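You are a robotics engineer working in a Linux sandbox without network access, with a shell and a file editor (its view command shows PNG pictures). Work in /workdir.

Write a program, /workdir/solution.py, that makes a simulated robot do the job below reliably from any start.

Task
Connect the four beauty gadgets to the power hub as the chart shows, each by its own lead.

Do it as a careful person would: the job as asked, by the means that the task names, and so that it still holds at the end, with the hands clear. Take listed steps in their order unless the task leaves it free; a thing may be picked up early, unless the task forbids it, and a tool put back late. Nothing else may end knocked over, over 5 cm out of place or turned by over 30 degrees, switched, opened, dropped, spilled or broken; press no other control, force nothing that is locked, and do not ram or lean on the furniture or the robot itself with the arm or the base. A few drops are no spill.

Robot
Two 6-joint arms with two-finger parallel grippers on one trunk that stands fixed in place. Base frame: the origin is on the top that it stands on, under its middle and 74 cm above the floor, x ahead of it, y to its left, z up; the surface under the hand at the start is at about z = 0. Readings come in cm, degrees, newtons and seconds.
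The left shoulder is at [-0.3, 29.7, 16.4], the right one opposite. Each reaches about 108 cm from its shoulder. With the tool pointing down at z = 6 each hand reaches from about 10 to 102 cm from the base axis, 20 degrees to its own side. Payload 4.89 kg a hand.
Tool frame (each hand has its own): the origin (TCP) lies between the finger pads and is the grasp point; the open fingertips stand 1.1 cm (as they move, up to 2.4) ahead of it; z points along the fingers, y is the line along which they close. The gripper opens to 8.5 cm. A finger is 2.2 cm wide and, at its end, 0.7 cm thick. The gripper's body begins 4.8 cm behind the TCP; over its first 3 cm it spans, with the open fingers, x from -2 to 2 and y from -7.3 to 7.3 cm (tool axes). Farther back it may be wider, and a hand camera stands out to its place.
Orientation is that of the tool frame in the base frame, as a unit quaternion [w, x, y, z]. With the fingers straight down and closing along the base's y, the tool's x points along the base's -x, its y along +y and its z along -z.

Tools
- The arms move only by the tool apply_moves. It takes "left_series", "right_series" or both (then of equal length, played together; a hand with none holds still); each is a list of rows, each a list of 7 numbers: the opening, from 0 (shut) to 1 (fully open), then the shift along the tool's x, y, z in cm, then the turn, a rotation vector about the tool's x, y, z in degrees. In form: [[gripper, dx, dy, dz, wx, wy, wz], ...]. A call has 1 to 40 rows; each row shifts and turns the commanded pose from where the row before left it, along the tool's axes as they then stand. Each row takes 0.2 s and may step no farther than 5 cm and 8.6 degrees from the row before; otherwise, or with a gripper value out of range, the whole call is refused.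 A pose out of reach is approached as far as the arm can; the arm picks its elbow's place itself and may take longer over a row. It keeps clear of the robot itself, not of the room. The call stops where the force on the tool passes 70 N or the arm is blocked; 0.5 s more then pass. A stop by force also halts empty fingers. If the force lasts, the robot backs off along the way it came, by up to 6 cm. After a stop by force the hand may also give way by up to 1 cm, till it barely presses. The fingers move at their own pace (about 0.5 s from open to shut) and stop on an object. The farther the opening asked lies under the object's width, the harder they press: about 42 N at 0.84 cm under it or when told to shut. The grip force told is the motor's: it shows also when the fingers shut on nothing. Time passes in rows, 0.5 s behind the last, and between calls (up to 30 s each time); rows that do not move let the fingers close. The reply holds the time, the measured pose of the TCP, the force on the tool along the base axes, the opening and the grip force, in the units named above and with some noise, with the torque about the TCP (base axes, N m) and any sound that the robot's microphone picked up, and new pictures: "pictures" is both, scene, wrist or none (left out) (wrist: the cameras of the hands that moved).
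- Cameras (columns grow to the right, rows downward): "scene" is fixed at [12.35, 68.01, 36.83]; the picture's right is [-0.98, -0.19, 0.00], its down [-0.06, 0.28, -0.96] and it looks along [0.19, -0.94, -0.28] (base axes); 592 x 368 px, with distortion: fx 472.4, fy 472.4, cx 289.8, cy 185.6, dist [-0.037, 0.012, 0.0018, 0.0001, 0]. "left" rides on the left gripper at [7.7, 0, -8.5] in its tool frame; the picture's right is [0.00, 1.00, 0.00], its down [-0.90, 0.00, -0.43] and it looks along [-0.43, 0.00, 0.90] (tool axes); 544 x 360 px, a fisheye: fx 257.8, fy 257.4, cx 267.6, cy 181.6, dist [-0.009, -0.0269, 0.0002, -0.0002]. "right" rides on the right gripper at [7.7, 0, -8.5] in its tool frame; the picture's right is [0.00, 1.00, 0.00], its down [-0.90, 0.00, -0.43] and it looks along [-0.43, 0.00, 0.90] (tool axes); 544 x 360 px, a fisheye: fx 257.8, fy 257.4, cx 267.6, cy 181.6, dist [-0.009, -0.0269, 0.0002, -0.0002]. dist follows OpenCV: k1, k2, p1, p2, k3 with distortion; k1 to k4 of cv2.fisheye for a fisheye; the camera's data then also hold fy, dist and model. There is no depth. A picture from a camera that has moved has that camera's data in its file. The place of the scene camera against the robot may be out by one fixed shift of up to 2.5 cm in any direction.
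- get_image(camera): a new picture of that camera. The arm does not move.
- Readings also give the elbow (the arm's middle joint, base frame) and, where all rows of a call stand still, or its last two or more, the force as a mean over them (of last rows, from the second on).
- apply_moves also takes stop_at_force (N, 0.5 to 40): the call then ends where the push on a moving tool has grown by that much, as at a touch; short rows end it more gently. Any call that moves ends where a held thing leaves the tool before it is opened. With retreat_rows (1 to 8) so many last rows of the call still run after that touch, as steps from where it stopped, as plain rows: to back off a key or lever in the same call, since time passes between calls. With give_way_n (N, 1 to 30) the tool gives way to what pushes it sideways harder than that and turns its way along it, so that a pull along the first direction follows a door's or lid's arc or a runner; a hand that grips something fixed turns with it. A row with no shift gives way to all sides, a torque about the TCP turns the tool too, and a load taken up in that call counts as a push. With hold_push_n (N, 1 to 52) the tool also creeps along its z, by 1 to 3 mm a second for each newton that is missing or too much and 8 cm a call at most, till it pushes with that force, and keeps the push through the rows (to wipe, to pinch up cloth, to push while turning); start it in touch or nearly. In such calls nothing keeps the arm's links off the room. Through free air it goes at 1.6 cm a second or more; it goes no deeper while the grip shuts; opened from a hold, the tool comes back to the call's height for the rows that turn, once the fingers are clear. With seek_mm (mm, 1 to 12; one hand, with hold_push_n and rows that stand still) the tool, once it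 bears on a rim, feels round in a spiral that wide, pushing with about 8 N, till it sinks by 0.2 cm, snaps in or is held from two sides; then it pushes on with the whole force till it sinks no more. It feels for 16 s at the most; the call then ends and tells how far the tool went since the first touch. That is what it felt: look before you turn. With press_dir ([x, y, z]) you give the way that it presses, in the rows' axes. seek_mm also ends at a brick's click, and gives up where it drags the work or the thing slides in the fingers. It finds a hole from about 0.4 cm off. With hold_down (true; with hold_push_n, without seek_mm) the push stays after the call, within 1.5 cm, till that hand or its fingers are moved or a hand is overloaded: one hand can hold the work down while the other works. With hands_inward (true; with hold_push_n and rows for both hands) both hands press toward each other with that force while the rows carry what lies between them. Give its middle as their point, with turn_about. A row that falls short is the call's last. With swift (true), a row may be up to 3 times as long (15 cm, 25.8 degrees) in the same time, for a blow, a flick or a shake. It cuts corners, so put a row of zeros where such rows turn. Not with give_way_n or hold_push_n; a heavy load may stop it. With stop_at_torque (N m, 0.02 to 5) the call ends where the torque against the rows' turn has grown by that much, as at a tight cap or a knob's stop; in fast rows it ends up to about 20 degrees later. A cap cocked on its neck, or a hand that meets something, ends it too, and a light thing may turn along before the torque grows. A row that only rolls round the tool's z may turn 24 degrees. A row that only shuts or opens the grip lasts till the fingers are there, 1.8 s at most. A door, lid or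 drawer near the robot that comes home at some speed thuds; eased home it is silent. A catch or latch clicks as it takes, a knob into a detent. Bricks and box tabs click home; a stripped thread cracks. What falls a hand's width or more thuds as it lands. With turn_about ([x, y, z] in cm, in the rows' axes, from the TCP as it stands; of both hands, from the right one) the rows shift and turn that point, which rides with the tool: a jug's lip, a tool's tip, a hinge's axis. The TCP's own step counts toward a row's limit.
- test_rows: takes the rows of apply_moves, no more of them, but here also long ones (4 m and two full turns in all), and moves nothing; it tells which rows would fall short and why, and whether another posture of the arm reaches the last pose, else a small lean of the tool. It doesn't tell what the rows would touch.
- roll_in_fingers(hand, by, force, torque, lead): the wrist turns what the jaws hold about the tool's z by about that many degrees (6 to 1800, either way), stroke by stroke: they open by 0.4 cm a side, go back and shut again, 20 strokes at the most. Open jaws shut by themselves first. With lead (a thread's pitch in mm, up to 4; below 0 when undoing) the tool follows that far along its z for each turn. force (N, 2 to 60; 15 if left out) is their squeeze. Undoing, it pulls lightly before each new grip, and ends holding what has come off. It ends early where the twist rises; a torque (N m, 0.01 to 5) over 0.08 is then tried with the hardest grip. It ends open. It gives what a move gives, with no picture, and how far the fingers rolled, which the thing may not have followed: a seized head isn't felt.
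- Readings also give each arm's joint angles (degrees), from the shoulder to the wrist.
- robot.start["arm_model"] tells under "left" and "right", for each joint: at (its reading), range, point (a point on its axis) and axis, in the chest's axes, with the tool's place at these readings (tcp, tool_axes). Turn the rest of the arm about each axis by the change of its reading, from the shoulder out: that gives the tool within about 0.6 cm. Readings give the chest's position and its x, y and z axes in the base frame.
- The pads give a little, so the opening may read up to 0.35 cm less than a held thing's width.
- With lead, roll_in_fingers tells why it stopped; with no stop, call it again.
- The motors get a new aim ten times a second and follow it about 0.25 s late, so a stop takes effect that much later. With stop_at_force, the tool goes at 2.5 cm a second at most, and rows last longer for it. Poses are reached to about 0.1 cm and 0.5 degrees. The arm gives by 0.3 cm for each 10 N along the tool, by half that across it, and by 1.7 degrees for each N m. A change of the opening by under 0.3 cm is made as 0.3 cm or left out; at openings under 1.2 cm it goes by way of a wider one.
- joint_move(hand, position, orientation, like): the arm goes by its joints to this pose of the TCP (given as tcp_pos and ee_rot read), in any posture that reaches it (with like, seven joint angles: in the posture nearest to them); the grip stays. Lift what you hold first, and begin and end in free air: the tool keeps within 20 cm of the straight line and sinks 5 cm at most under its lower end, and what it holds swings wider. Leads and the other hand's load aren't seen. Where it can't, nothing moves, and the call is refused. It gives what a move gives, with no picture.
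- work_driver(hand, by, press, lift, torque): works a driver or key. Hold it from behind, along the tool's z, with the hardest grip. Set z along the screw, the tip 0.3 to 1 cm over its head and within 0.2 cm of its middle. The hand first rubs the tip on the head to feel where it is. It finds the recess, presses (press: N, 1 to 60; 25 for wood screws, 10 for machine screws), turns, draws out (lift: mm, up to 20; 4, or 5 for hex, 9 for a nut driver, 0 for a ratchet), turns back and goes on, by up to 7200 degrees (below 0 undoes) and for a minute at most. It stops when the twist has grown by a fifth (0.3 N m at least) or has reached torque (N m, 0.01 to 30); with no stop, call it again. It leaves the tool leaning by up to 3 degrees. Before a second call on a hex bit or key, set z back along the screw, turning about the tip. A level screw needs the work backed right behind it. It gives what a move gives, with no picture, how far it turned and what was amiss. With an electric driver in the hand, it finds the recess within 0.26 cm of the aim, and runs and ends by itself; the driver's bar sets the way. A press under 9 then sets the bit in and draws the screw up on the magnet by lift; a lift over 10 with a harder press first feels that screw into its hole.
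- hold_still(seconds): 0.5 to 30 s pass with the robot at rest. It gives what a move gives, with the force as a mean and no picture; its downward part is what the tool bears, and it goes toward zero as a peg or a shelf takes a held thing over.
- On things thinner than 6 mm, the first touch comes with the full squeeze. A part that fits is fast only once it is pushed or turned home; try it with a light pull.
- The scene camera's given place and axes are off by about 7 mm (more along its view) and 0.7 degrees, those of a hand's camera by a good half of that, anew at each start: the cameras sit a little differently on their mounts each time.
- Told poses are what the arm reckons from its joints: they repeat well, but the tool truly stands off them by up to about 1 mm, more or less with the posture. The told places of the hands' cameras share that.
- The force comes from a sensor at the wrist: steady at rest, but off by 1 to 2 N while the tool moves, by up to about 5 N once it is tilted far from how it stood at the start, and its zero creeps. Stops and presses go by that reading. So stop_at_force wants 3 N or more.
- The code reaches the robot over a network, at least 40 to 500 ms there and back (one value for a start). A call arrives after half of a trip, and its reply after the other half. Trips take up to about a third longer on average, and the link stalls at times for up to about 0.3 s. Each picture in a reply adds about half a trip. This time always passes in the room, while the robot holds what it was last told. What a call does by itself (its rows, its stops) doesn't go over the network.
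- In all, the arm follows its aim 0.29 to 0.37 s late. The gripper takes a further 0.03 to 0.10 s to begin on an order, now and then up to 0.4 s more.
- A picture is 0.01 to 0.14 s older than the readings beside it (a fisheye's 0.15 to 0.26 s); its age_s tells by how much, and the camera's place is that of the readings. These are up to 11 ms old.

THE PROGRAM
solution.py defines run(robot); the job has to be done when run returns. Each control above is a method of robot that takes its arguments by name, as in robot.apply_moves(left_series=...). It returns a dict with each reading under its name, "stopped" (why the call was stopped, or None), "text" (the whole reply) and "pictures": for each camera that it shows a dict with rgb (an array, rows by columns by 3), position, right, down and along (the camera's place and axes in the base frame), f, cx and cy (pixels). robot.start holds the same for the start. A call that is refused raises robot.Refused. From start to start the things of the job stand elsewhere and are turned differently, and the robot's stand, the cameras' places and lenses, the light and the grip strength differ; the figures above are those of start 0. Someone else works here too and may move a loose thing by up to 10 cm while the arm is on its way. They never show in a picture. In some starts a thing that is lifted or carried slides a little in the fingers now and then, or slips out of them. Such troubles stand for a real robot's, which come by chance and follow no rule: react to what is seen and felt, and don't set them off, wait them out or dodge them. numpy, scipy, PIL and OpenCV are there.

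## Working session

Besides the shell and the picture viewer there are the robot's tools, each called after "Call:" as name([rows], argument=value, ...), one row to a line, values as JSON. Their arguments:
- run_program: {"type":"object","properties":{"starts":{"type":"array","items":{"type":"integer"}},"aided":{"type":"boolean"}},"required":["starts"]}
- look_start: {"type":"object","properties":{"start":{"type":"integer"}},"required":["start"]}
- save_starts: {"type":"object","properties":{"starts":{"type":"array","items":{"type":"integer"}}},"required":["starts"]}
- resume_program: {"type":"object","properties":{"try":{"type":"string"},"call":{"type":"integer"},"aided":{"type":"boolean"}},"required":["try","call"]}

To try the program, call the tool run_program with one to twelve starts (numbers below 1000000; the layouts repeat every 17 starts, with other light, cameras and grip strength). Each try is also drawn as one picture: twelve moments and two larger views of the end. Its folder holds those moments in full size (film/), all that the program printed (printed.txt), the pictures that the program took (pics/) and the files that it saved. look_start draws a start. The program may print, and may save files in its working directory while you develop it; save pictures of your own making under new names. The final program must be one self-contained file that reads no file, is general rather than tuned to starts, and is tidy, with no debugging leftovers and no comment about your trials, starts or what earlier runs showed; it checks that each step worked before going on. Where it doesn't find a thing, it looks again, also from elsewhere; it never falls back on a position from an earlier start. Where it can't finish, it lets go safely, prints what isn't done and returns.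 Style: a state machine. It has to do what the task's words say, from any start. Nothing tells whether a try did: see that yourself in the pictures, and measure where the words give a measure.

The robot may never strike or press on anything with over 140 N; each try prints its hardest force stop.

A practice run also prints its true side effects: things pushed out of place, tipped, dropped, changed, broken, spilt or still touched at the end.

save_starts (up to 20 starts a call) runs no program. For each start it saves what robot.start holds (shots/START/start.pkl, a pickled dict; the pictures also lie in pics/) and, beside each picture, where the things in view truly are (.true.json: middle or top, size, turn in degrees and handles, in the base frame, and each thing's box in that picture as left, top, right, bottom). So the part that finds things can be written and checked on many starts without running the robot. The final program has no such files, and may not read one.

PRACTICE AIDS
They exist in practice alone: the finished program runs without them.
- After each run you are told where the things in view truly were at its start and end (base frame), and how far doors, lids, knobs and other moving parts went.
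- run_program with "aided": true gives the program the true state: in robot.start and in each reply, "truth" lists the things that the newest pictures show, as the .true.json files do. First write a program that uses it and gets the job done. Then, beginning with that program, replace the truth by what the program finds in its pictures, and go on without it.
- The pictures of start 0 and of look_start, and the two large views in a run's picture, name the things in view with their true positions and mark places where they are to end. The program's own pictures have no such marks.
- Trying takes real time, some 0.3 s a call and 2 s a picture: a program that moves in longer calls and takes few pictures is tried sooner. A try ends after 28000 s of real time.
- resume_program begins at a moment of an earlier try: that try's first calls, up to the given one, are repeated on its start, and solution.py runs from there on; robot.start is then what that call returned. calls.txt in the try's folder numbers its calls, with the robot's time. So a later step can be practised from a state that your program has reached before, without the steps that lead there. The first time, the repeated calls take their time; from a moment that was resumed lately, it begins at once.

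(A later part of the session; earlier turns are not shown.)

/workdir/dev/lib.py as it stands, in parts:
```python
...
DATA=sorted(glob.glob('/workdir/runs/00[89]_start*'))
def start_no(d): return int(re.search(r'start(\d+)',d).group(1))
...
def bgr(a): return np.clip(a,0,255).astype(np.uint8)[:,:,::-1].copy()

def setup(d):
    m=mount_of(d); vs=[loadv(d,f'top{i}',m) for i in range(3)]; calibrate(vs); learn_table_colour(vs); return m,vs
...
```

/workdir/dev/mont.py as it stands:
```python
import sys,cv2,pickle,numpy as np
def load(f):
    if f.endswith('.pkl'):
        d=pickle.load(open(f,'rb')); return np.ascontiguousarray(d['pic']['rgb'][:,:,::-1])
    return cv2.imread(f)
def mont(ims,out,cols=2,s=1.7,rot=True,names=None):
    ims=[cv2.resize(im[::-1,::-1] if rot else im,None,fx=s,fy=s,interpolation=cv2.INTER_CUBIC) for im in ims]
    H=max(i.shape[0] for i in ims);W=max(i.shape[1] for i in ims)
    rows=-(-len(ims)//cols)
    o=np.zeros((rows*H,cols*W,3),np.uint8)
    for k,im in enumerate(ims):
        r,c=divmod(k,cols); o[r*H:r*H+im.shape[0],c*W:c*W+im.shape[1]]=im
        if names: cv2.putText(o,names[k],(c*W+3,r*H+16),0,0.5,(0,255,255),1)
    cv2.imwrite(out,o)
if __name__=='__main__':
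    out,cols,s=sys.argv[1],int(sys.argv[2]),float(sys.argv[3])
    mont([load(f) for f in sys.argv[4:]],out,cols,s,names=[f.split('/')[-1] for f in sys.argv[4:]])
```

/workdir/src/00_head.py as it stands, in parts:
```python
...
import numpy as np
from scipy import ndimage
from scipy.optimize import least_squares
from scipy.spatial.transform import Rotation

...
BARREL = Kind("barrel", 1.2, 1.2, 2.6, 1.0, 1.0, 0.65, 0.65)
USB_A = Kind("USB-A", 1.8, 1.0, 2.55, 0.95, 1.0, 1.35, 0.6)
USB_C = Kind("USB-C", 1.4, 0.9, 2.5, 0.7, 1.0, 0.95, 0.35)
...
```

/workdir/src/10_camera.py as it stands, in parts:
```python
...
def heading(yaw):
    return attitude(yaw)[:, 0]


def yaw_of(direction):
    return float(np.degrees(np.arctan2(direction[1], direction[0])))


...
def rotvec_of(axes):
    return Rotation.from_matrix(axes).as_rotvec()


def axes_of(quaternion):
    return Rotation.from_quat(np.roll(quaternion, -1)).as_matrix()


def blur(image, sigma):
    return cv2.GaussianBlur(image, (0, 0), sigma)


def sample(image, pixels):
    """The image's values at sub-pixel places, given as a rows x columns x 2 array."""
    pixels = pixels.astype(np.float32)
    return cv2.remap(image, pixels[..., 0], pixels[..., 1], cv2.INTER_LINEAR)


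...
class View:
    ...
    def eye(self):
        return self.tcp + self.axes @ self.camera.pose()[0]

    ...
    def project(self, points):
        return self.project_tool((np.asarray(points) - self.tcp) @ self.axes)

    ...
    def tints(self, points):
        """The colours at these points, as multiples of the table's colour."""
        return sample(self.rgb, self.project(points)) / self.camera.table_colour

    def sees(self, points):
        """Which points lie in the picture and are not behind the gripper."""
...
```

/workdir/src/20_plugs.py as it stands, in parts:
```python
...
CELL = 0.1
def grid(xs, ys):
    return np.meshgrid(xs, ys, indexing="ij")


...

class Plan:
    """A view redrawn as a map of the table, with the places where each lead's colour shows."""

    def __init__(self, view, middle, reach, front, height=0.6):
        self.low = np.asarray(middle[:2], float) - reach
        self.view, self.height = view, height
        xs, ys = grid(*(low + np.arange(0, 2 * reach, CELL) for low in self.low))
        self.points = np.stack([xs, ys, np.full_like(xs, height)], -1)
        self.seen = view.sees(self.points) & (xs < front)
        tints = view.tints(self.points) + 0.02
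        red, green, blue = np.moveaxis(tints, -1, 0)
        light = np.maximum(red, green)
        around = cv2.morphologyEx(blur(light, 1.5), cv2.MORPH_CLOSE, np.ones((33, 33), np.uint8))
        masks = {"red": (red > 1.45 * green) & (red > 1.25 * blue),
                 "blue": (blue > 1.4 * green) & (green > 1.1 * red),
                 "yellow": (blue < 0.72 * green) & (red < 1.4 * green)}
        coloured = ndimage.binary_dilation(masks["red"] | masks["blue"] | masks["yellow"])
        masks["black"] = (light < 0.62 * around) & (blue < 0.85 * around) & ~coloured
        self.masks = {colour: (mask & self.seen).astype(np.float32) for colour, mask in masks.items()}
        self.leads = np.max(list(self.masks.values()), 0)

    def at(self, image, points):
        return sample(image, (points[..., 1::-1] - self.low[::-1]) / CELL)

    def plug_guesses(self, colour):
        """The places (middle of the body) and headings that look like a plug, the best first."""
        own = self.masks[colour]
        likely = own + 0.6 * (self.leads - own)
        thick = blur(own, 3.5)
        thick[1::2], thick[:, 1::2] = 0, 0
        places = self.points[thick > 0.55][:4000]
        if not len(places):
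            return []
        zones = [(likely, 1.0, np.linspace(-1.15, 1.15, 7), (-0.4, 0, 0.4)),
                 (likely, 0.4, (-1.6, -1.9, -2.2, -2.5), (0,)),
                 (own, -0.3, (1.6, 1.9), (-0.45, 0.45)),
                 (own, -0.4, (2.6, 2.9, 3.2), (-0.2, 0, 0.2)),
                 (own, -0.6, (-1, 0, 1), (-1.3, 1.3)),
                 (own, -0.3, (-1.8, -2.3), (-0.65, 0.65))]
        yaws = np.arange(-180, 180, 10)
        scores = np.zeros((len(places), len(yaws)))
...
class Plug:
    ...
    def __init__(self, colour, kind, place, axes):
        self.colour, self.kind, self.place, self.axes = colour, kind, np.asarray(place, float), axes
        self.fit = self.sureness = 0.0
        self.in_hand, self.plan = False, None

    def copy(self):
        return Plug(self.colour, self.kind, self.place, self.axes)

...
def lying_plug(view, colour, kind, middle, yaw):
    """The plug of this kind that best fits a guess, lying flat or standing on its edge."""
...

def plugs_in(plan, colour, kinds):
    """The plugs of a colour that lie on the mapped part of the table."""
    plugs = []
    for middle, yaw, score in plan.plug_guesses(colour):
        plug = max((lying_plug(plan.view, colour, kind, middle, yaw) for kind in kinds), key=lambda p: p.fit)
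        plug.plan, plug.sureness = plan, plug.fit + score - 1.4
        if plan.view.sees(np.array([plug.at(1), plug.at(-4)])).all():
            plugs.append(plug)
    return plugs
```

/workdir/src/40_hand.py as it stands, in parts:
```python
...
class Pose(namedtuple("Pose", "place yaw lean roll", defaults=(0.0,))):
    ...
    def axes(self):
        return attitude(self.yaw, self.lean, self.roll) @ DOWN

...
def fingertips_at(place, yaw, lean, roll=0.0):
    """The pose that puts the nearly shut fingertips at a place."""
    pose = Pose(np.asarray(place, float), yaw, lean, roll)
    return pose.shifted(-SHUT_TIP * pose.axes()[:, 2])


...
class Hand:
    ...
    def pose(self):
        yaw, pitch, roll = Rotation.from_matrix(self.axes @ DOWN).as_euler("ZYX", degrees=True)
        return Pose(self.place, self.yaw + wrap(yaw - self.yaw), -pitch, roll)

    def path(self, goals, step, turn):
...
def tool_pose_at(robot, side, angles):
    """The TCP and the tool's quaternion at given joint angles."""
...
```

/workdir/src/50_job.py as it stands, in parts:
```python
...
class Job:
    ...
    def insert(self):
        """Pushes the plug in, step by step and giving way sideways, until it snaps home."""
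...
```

View /workdir/view/m.png

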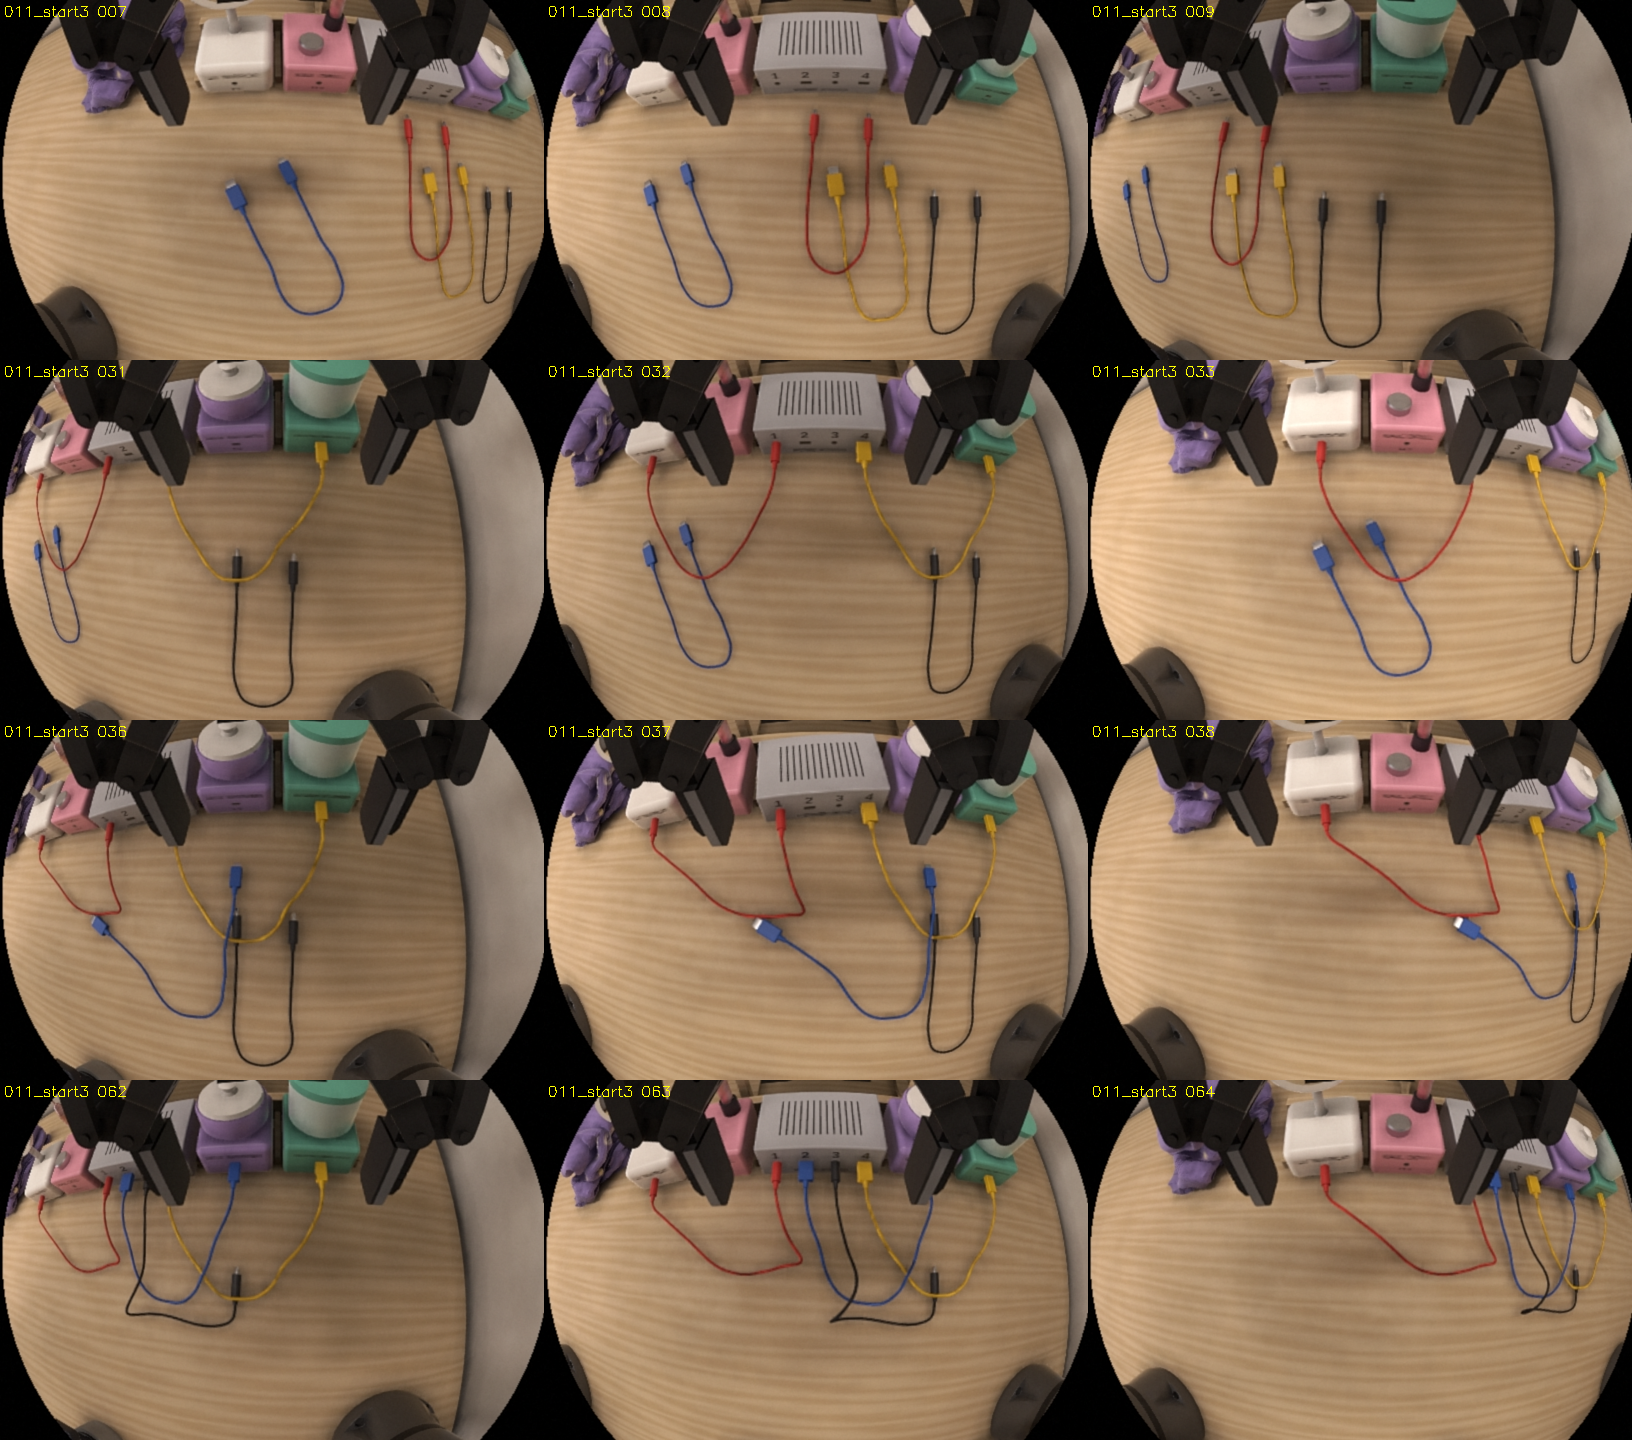

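```bash
cd /workdir && cat > dev/ortho.py <<'EOF'
import sys; sys.path.insert(0,'/workdir/dev')
from lib import *
from mont import mont
def ortho(views,x0=2,x1=46,y0=-52,y1=34,cell=0.16,h=0.3):
    xs,ys=grid(np.arange(x1,x0,-cell),np.arange(y1,y0,-cell))
    P=np.stack([xs,ys,0*xs+h],-1); out=np.zeros(xs.shape+(3,),np.float32); best=np.full(xs.shape,1e9)
    for v in views:
        d=np.linalg.norm((P-v.eye())[...,:2],axis=-1)+1000*~v.sees(P)
        m=d<best; out[m]=sample(v.rgb,v.project(P))[m]; best=np.minimum(best,d)
    out*=150/np.median(out.mean(2)); im=bgr(out)
    for x in range(10,50,10): cv2.line(im,(0,int((x1-x)/cell)),(8,int((x1-x)/cell)),(255,255,255),1)
    for y in range(-50,40,10): cv2.line(im,(int((y1-y)/cell),im.shape[0]-8),(int((y1-y)/cell),im.shape[0]),(255,255,255),1+2*(y==0))
    return im
if __name__=='__main__':
    ims=[];names=[]
    for d in DATA:
        m,vs=setup(d); ims.append(ortho(vs)); names.append(str(start_no(d)%17))
    mont(ims,'/workdir/view/m.png',3,1.0,names=names)
EOF
python3 dev/ortho.py; python3 - <<'EOF'
import json,glob
for s in range(17):
    f=glob.glob(f'/workdir/shots/{s}/**/*scene*.true.json',recursive=True)[0]
    t=json.load(open(f)); t=t if isinstance(t,list) else t.get('things',t)
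    print(s,' '.join(f"{x['name'].split()[0][:3]}{ {1.2:'l',1.8:'A',1.4:'C'}[x['size'][0]]}({x['centre'][0]:.0f},{x['centre'][1]:.0f},{x['yaw']+90:.0f})" for x in t if 'plug' in x['name']))
EOF
```

```text
0 redl(31,-6,6) redl(30,1,6) bluA(31,16,13) bluC(32,9,13) blal(33,-32,20) blal(31,-25,20) yelA(33,-14,5) yelC(33,-20,5)
1 redl(33,-13,-22) redl(36,-7,-22) bluA(33,11,2) bluC(33,4,2) blal(32,-44,-32) blal(36,-38,-32) yelA(38,-24,-25) yelC(34,-30,-25)
2 redl(38,-0,-2) redl(39,7,-2) bluA(29,14,5) bluC(30,8,5) blal(36,-33,13) blal(35,-26,13) yelA(36,-10,8) yelC(37,-17,8)
3 redl(37,-14,-4) redl(38,-8,-4) bluA(28,15,26) bluC(31,9,26) blal(27,-29,-2) blal(27,-23,-2) yelA(30,-10,9) yelC(31,-17,9)
4 redl(36,-9,-4) redl(37,-2,-4) bluA(27,6,-20) bluC(25,-0,-20) blal(28,-31,-5) blal(28,-24,-5) yelA(37,-14,-20) yelC(35,-20,-20)
5 redl(34,-6,-11) redl(36,0,-11) bluA(27,7,-4) bluC(25,-0,-2) blal(31,-31,-19) blal(32,-24,-17) yelA(30,-12,8) yelC(30,-19,11)
6 redl(31,-7,-6) redl(32,-0,-6) bluA(38,21,-11) bluC(36,15,-11) blal(34,-33,23) blal(32,-27,23) yelA(33,-15,-20) yelC(30,-22,-20)
7 redl(35,-8,9) redl(34,-2,9) bluA(33,14,29) bluC(36,8,29) blal(35,-34,-27) blal(38,-28,-28) yelA(34,-15,20) yelC(36,-21,20)
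8 redl(34,0,-7) redl(35,7,-7) bluA(24,5,-2) bluC(24,-2,-1) blal(30,-31,-11) blal(32,-25,-11) yelA(35,-8,21) yelC(37,-15,21)
9 redl(37,-14,-7) redl(37,-7,-9) bluA(30,19,25) bluC(33,13,25) blal(35,-34,-19) blal(37,-27,-19) yelA(32,-10,-16) yelC(30,-16,-15)
10 redl(37,-9,4) redl(37,-2,4) bluA(36,20,-32) bluC(32,14,-32) blal(31,-31,-31) blal(34,-25,-27) yelA(36,-13,-6) yelC(34,-18,-13)
11 redl(27,-11,-25) redl(30,-4,-25) bluA(16,-3,16) bluC(18,-10,17) blal(29,-37,-30) blal(33,-31,-30) yelA(24,-18,29) yelC(27,-24,28)
12 redl(37,-1,0) redl(37,6,0) bluA(30,16,-13) bluC(28,10,-13) blal(38,-31,13) blal(36,-24,13) yelA(33,-10,1) yelC(33,-16,1)
13 redl(36,-7,4) redl(36,-0,4) bluA(26,12,-33) bluC(22,7,-33) blal(35,-35,23) blal(32,-29,23) yelA(32,-14,29) yelC(35,-20,29)
14 redl(35,-1,-7) redl(35,6,-7) bluA(30,18,10) bluC(31,11,10) blal(25,-27,1) blal(24,-20,1) yelA(37,-16,-2) yelC(37,-23,-2)
15 redl(32,0,-21) redl(35,6,-21) bluA(38,20,-13) bluC(36,13,-13) blal(38,-31,2) blal(38,-24,2) yelA(31,-9,35) yelC(35,-14,35)
16 redl(34,-1,-8) redl(34,6,-8) bluA(31,20,21) bluC(33,13,21) blal(33,-29,-3) blal(33,-22,-3) yelA(36,-11,13) yelC(37,-18,13)
```

View /workdir/view/m.png

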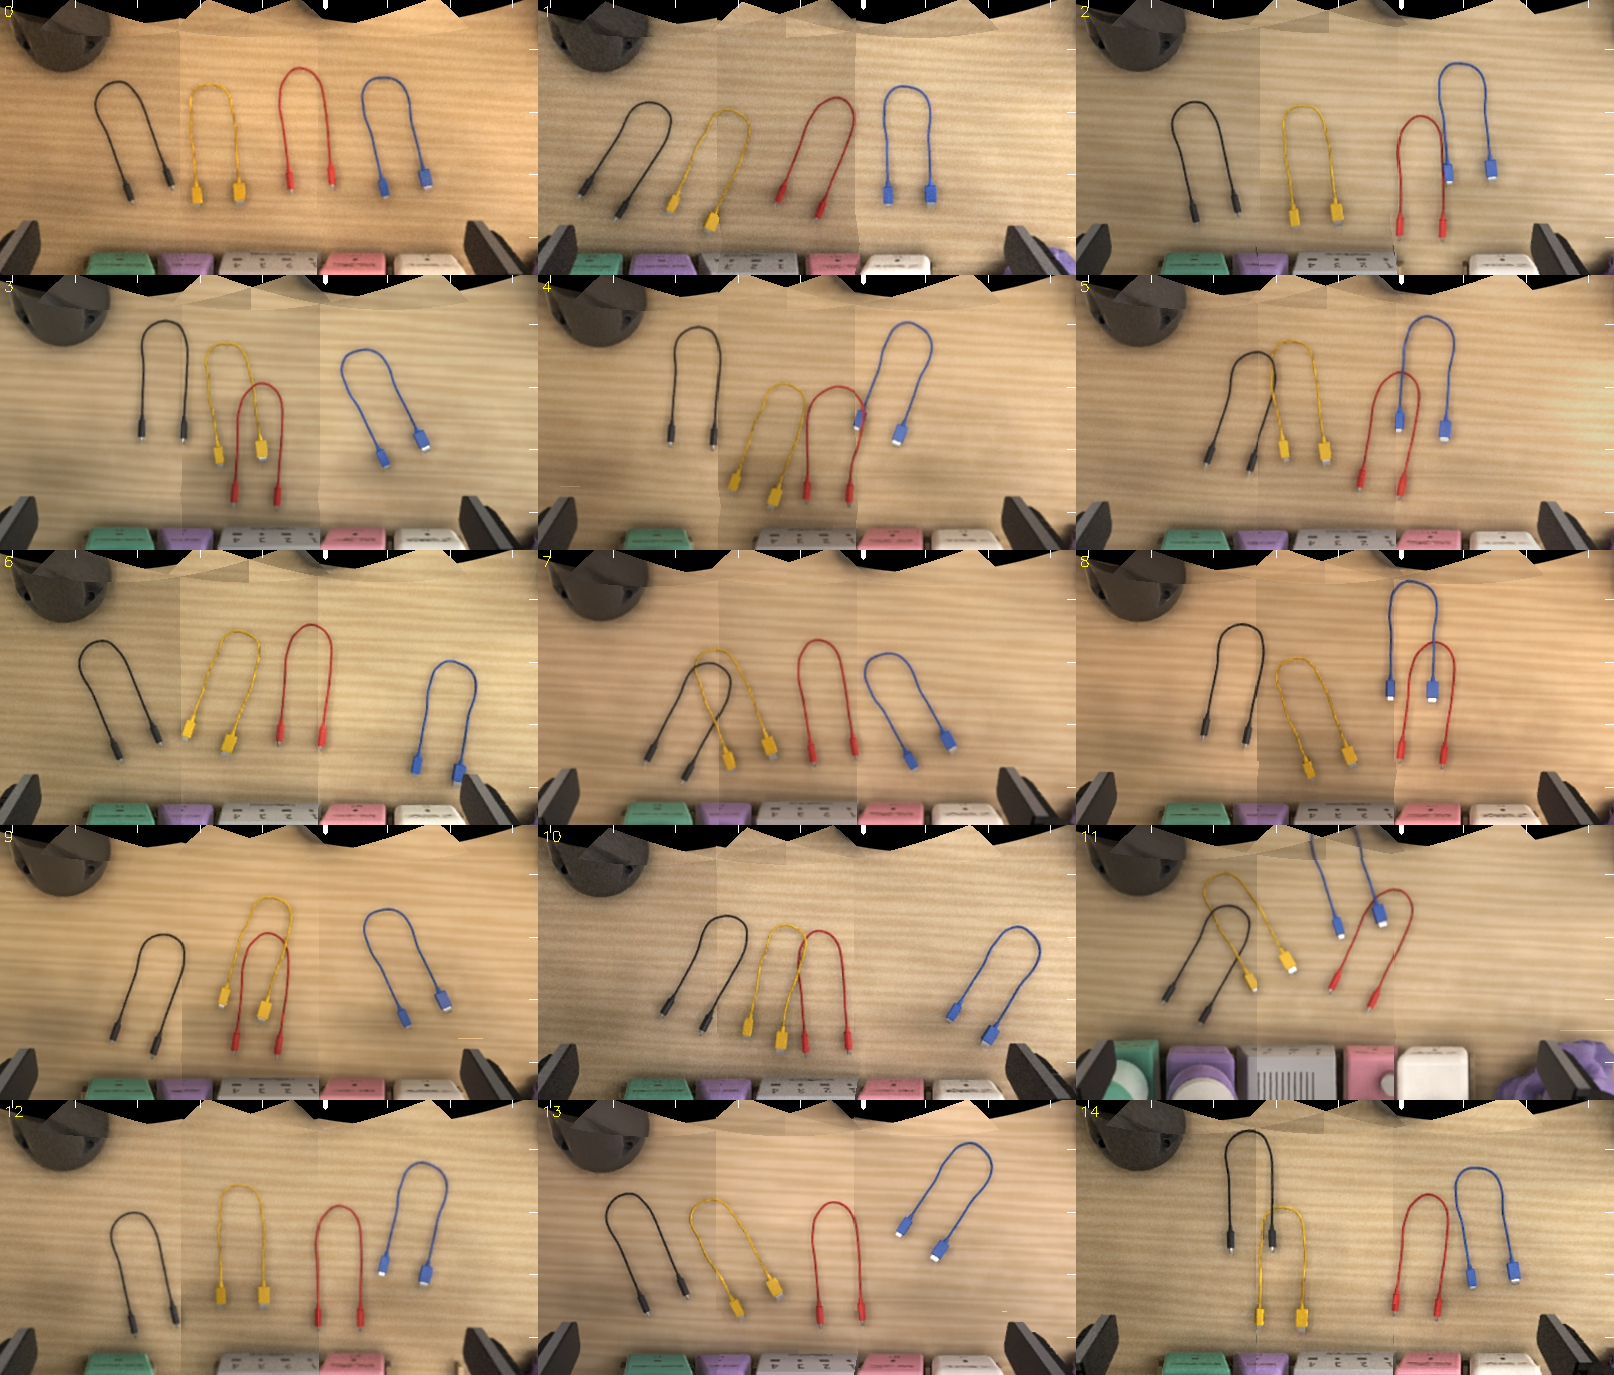

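```bash
cd /workdir
cat dev/mont.py; python3 - <<'EOF'
import pickle,numpy as np
s=pickle.load(open('/workdir/shots/0/start.pkl','rb'))
for k,v in s['arm_model']['left'].items(): print(k,np.round(v,2).tolist())
print(s['left_joint angles'])
EOF
cat > dev/reach.py <<'EOF'
import sys; sys.path.insert(0,'/workdir/dev')
from lib import *
s=pickle.load(open('/workdir/shots/0/start.pkl','rb'))
class R: start=s
def fk(side,q):
    p,qu=tool_pose_at(R,side,q); return np.array(p),axes_of(qu)
def ik(side,pose):
    m=s['arm_model'][side]; rng=np.array(m['range'],float); free=[i for i in range(len(rng)) if rng[i,1]-rng[i,0]>1]
    q0=np.array(m['at'],float); sh=np.array([0,30 if side=='left' else -30])
    d=pose.place[:2]-sh; a=yaw_of(d); q0[0]=-a if side=='left' else a
    def f(x):
        q=q0.copy(); q[free]=x; p,A=fk(side,q)
        return np.concatenate([p-pose.place,20*rotvec_of(A.T@pose.axes())])
    best=None
    for s0 in (1,-1):
        x0=q0[free].copy(); x0[0]*=s0
        r=least_squares(f,np.clip(x0,rng[free,0]+1,rng[free,1]-1),bounds=(rng[free,0],rng[free,1]),max_nfev=40)
        if best is None or r.cost<best.cost: best=r
        if r.cost<1e-3: break
    return best.cost<1e-2,best.x
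if __name__=='__main__':
    for lean in (15,0,-15,-30):
        print(lean,[r for r in range(10,40,2) if ik('left',fingertips_at([r,30,0.3],0,lean))[0]][:1])
EOF
python3 dev/reach.py
```

```text
import sys,cv2,pickle,numpy as np
def load(f):
    if f.endswith('.pkl'):
        d=pickle.load(open(f,'rb')); return np.ascontiguousarray(d['pic']['rgb'][:,:,::-1])
    return cv2.imread(f)
def mont(ims,out,cols=2,s=1.7,rot=True,names=None):
    ims=[cv2.resize(im[::-1,::-1] if rot else im,None,fx=s,fy=s,interpolation=cv2.INTER_CUBIC) for im in ims]
    H=max(i.shape[0] for i in ims);W=max(i.shape[1] for i in ims)
    rows=-(-len(ims)//cols)
    o=np.zeros((rows*H,cols*W,3),np.uint8)
    for k,im in enumerate(ims):
        r,c=divmod(k,cols); o[r*H:r*H+im.shape[0],c*W:c*W+im.shape[1]]=im
        if names: cv2.putText(o,names[k],(c*W+3,r*H+16),0,0.5,(0,255,255),1)
    cv2.imwrite(out,o)
if __name__=='__main__':
    out,cols,s=sys.argv[1],int(sys.argv[2]),float(sys.argv[3])
    mont([load(f) for f in sys.argv[4:]],out,cols,s,names=[f.split('/')[-1] for f in sys.argv[4:]])
at [27.13, 5.76, 0.0, 91.77, 97.45, 89.98, 27.3]
range [[-170.0, 170.0], [-95.0, 112.0], [0.0, 0.0], [2.0, 164.0], [-66.0, 273.0], [-170.0, 170.0], [-175.0, 175.0]]
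point [[6.0, 42.0, 0.0], [-0.29, 29.72, 0.0], [-0.29, 29.72, 0.0], [9.48, 39.43, 42.29], [44.06, 21.71, 37.16], [38.27, 10.41, 37.16], [47.16, 5.85, 27.14]]
axis [[0.0, 0.0, -1.0], [0.46, 0.89, 0.0], [0.0, 0.0, 0.0], [0.46, 0.89, 0.0], [-0.46, -0.89, 0.0], [0.89, -0.46, -0.0], [0.0, -0.0, 1.0]]
15 [34]
0 [24]
-15 [10]
-30 [10]Traceback (most recent call last):
  File "<stdin>", line 3, in <module>
    return _wrapfunc(a, 'round', decimals=decimals, out=out)
    return _wrapit(obj, method, *args, **kwds)
    result = getattr(arr, method)(*args, **kwds)
numpy._core._exceptions._UFuncOutputCastingError: Cannot cast ufunc 'multiply' output from dtype('float64') to dtype('bool') with casting rule 'same_kind'
```

```bash
cd /workdir && python3 - <<'EOF'
import cv2,numpy as np,glob
a=[cv2.imread(f) for f in ['start0/pics/000_scene.png']+glob.glob('shots/11/pics/*scene.png')+glob.glob('shots/12/pics/*scene.png')+glob.glob('shots/2/pics/*scene.png')]
im=np.vstack([np.hstack(a[:2]),np.hstack(a[2:])]); cv2.imwrite('view/m.png',cv2.resize(im,None,fx=1.4,fy=1.4,interpolation=cv2.INTER_CUBIC))
EOF
```

```text
(no output)
```

View /workdir/view/m.png

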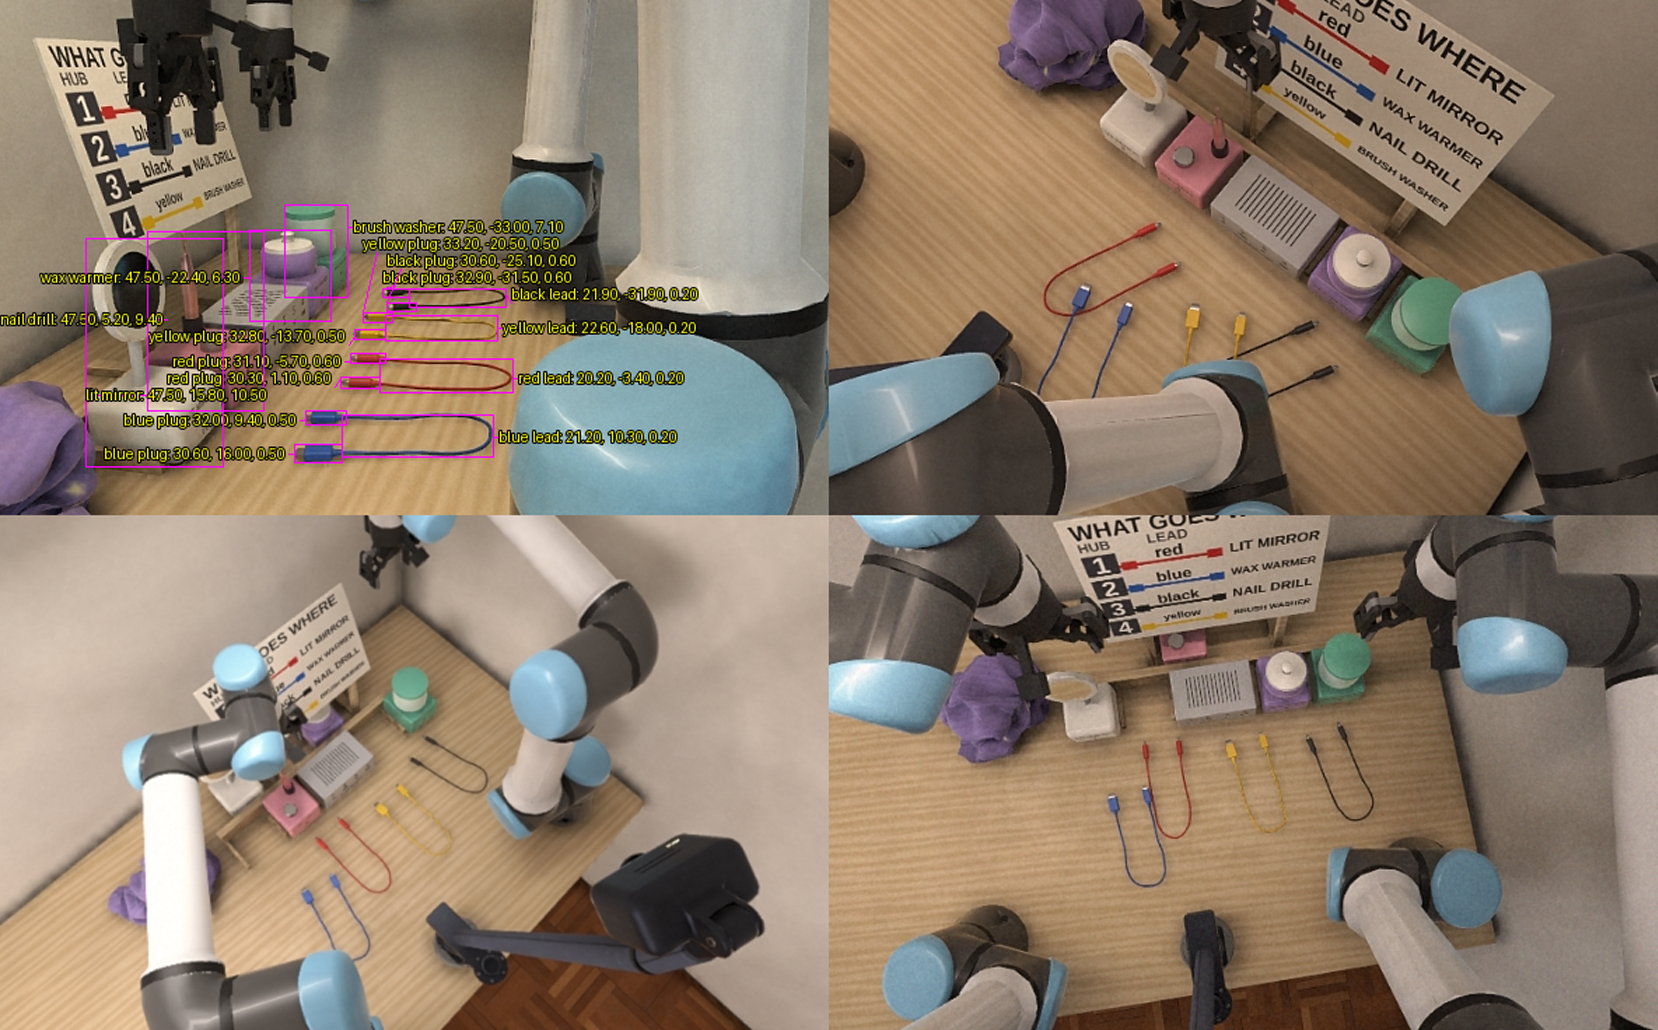

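```bash
cd /workdir
python3 - <<'EOF'
import re
p='/workdir/src/20_plugs.py'; s=open(p).read()
a=s.index('class Plan:'); b=s.index('    def plug_guesses')
s=s[:a]+'''class Plan:
    """Views redrawn as one map of the table, with the places where each lead's colour shows."""

    def __init__(self, views, low, high):
        self.views, self.low = views, np.asarray(low[:2], float)
        xs, ys = grid(*(np.arange(a, b, CELL) for a, b in zip(low[:2], high[:2])))
        self.points = np.stack([xs, ys, np.full_like(xs, 0.5)], -1)
        nearest, self.tints = np.full(xs.shape, np.inf), np.ones(self.points.shape, np.float32)
        for view in views:
            distance = np.where(view.sees(self.points), np.linalg.norm(self.points - view.eye(), axis=-1), np.inf)
            self.tints[distance < nearest] = view.tints(self.points)[distance < nearest]
            nearest = np.minimum(nearest, distance)
        red, green, blue = np.moveaxis(self.tints + 0.02, -1, 0)
        light = np.maximum(red, green)
        around = cv2.morphologyEx(blur(light, 1.5), cv2.MORPH_CLOSE, np.ones((33, 33), np.uint8))
        masks = {"red": (red > 1.45 * green) & (red > 1.25 * blue),
                 "blue": (blue > 1.4 * green) & (green > 1.1 * red),
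                 "yellow": (blue < 0.72 * green) & (red < 1.4 * green)}
        coloured = ndimage.binary_dilation(masks["red"] | masks["blue"] | masks["yellow"])
        masks["black"] = (light < 0.62 * around) & (blue < 0.85 * around) & ~coloured
        self.masks = {colour: mask.astype(np.float32) for colour, mask in masks.items()}
        self.leads = np.max(list(self.masks.values()), 0)

    def at(self, image, points):
        return sample(image, (np.atleast_3d(points.T).T[..., 1::-1] - self.low[::-1]) / CELL) if points.ndim > 2 \\
            else self.at(image, points[None])[0]

    def view_of(self, points):
        """The view that shows all these points from nearest, or None."""
        views = [view for view in self.views if view.sees(points).all()]
        return min(views, key=lambda view: np.linalg.norm(view.eye() - points.mean(0)), default=None)

'''+s[b:]
s=s.replace('''    def at(self, image, points):
        return sample(image, (np.atleast_3d(points.T).T[..., 1::-1] - self.low[::-1]) / CELL) if points.ndim > 2 \\
            else self.at(image, points[None])[0]
''','''    def at(self, image, points):
        """The values of a map-sized image at a list or a grid of points."""
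        if points.ndim == 2:
            return self.at(image, points[None])[0]
        return sample(image, (points[..., 1::-1] - self.low[::-1]) / CELL)
''')
a=s.index('def plugs_in')
s=s[:a]+'''def plugs_in(plan, colour, kinds):
    """The plugs of a colour that lie on the mapped part of the table."""
    plugs = []
    for middle, yaw, score in plan.plug_guesses(colour):
        view = plan.view_of(middle + np.outer((2, -2.5), heading(yaw)))
        if view is not None:
            plug = max((lying_plug(view, colour, kind, middle, yaw) for kind in kinds), key=lambda p: p.fit)
            plug.view, plug.sureness = view, plug.fit + score - 1.4
            plugs.append(plug)
    return plugs
'''
s=s.replace("self.in_hand, self.plan = False, None","self.in_hand, self.view = False, None")
open(p,'w').write(s)
open('/workdir/src/25_cords.py','w').write('''

# ---------------------------------------------------------------- following cords

STEP = 0.2


def resampled(line):
    """A line of points, smoothed and evenly spaced."""
    line = ndimage.gaussian_filter1d(line, 2.5, axis=0, mode="nearest")
    run = np.append(0, np.cumsum(np.linalg.norm(np.diff(line, axis=0), axis=1)))
    return np.column_stack([np.interp(np.arange(0, run[-1] + 1e-6, STEP), run, column) for column in line.T])


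def follow_cord(plan, colour, plugs):
    """The middle line of a lead from plug to plug, as far as the map shows it; None if it shows none."""
    own = blur(plan.masks[colour], 1.2)[::2, ::2]
    points = plan.points[::2, ::2]
    near = ndimage.distance_transform_edt(own < 0.3) < 6
    for plug in plugs:
        near |= np.linalg.norm((points - plug.at(-2.5))[..., :2], axis=-1) < 2.5
    labels, count = ndimage.label(near)
    if not count:
        return None
    weight = own.copy()
    for plug in plugs:
        weight += 20 * (np.linalg.norm((points - plug.middle())[..., :2], axis=-1) < 0.5)
    cells = labels == 1 + np.argmax(ndimage.sum(weight, labels, np.arange(1, count + 1)))
    number = np.cumsum(cells).reshape(cells.shape) - 1
    cost = 1 / (0.04 + own + 0.15 * plan.leads[::2, ::2])
    graph = sparse.csr_matrix((cells.sum(),) * 2)
    for i, j in ((0, 1), (1, 0), (1, 1), (1, -1)):
        rows, columns = np.nonzero(cells & ndimage.shift(cells, (-i, -j), order=0))
        lengths = np.hypot(i, j) * (cost[rows, columns] + cost[rows + i, columns + j])
        graph += sparse.csr_matrix((lengths, (number[rows, columns], number[rows + i, columns + j])), graph.shape)
    places, sure = points[cells], own[cells] > 0.5

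    def spread(start):
        return csgraph.dijkstra(graph, directed=False, indices=start, return_predecessors=True)

    ends = [int(np.argmin(np.linalg.norm((places - plug.at(-0.5))[:, :2], axis=1))) for plug in plugs[:2]]
    while len(ends) < 2:
        ends.append(int(np.argmax(spread(ends[0] if ends else int(np.argmax(sure)))[0] * sure)))
    far, before = spread(ends)
    halves = []
    for end, earlier in zip(ends, before):
        halves.append([int(np.argmax(far.min(0) * sure))])
        while halves[-1][-1] != end:
            halves[-1].append(earlier[halves[-1][-1]])
    return resampled(places[halves[0][::-1] + halves[1]])


def gap_between(line, other):
    return float(cdist(line[:, :2], other[:, :2]).min())


def crossings(plan, line, other):
    """For each place where two cords cross: whether the first is on top there."""
    gaps = cdist(line[:, :2], other[:, :2])
    labels, count = ndimage.label(gaps < 0.3, np.ones((3, 3)))
    found = []
    for i, j in ndimage.minimum_position(gaps, labels, np.arange(1, count + 1)):
        colours = []
        for cord, k, apart in ((line, i, gaps.min(1)), (other, j, gaps.min(0))):
            clear = np.flatnonzero(apart > 0.7)
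            clear = clear[np.argsort(np.abs(clear - k))[:14]]
            colours.append(np.median(np.log(plan.at(plan.tints, cord[clear]) + 0.05), 0))
        here = np.log(plan.at(plan.tints, (line[i:i + 1] + other[j:j + 1]) / 2)[0] + 0.05)
        found.append((line[i], float((here - colours[1]) @ (colours[0] - colours[1]) / np.sum((colours[0] - colours[1]) ** 2))))
    return found
''')
p='/workdir/src/00_head.py'; s=open(p).read()
s=s.replace("from scipy import ndimage\n","from scipy import ndimage, sparse\n").replace("from scipy.spatial.transform","from scipy.sparse import csgraph\nfrom scipy.spatial.distance import cdist\nfrom scipy.spatial.transform")
open(p,'w').write(s)
EOF
cat > dev/t13.py <<'EOF'
import sys; sys.path.insert(0,'/workdir/dev')
from lib import *
from mont import mont
import time,itertools
KINDS={'red':[BARREL],'black':[BARREL],'blue':[USB_A,USB_C],'yellow':[USB_A,USB_C]}
def draw(plan,cords,s=0.6):
    im=bgr(plan.tints*np.array([170,140,100]))
    for c,l in cords.items():
        if l is None: continue
        px=((l[:,1::-1]-plan.low[::-1])/CELL).round().astype(np.int32)
        cv2.polylines(im,[px],False,(255,255,255),1); cv2.circle(im,tuple(map(int,px[len(px)//2])),7,(0,255,0),2)
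    return cv2.resize(im,None,fx=s,fy=s,interpolation=cv2.INTER_AREA)
if __name__=='__main__':
    ims=[];names=[]
    for d in DATA:
        m,vs=setup(d); t=time.time()
        plan=Plan(vs,(2,-52),(42.2 if start_no(d)%17!=11 else 37.2,32))
        cords={}
        for c in KINDS:
            ps=sorted(plugs_in(plan,c,KINDS[c]),key=lambda p:-p.sureness)[:2]
            cords[c]=follow_cord(plan,c,[p for p in ps if p.sureness>0.15])
        out=[f"{a[:3]}/{b[:3]}@{p[0]:.0f},{p[1]:.0f}:{v:.2f}" for a,b in itertools.combinations(cords,2) for p,v in crossings(plan,cords[a],cords[b])]
        print(start_no(d)%17,[round(len(l)*STEP) for l in cords.values()],*out,f'{time.time()-t:.1f}s')
        ims.append(draw(plan,cords)); names.append(str(start_no(d)%17))
    mont(ims,'/workdir/view/m.png',3,1.0,names=names)
EOF
python3 dev/t13.py
```

```text
0 [40, 40, 40, 40] 0.6s
1 [40, 40, 40, 40] 0.6s
2 [40, 40, 40, 40] 0.6s
3 [40, 40, 40, 40] red/yel@20,-11:1.07 0.6s
4 [40, 40, 40, 40] red/blu@23,-0:0.73 0.5s
5 [40, 53, 38, 40] bla/yel@16,-20:1.18 bla/yel@16,-21:1.16 0.6s
6 [40, 40, 41, 40] 0.6s
7 [41, 40, 40, 40] bla/yel@21,-27:0.77 bla/yel@30,-24:0.22 0.5s
8 [40, 40, 40, 40] red/blu@17,5:0.05 0.6s
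9 [40, 40, 40, 40] red/yel@21,-6:-0.03 0.6s
10 [40, 40, 40, 40] red/yel@21,-9:0.11 red/yel@25,-10:0.11 0.5s
11 [40, 40, 22, 40] bla/yel@23,-26:0.08 bla/yel@16,-30:1.24 0.5s
12 [40, 40, 40, 40] 0.6s
13 [40, 40, 40, 40] 0.6s
14 [40, 40, 40, 40] bla/yel@20,-21:1.40 0.6s
```

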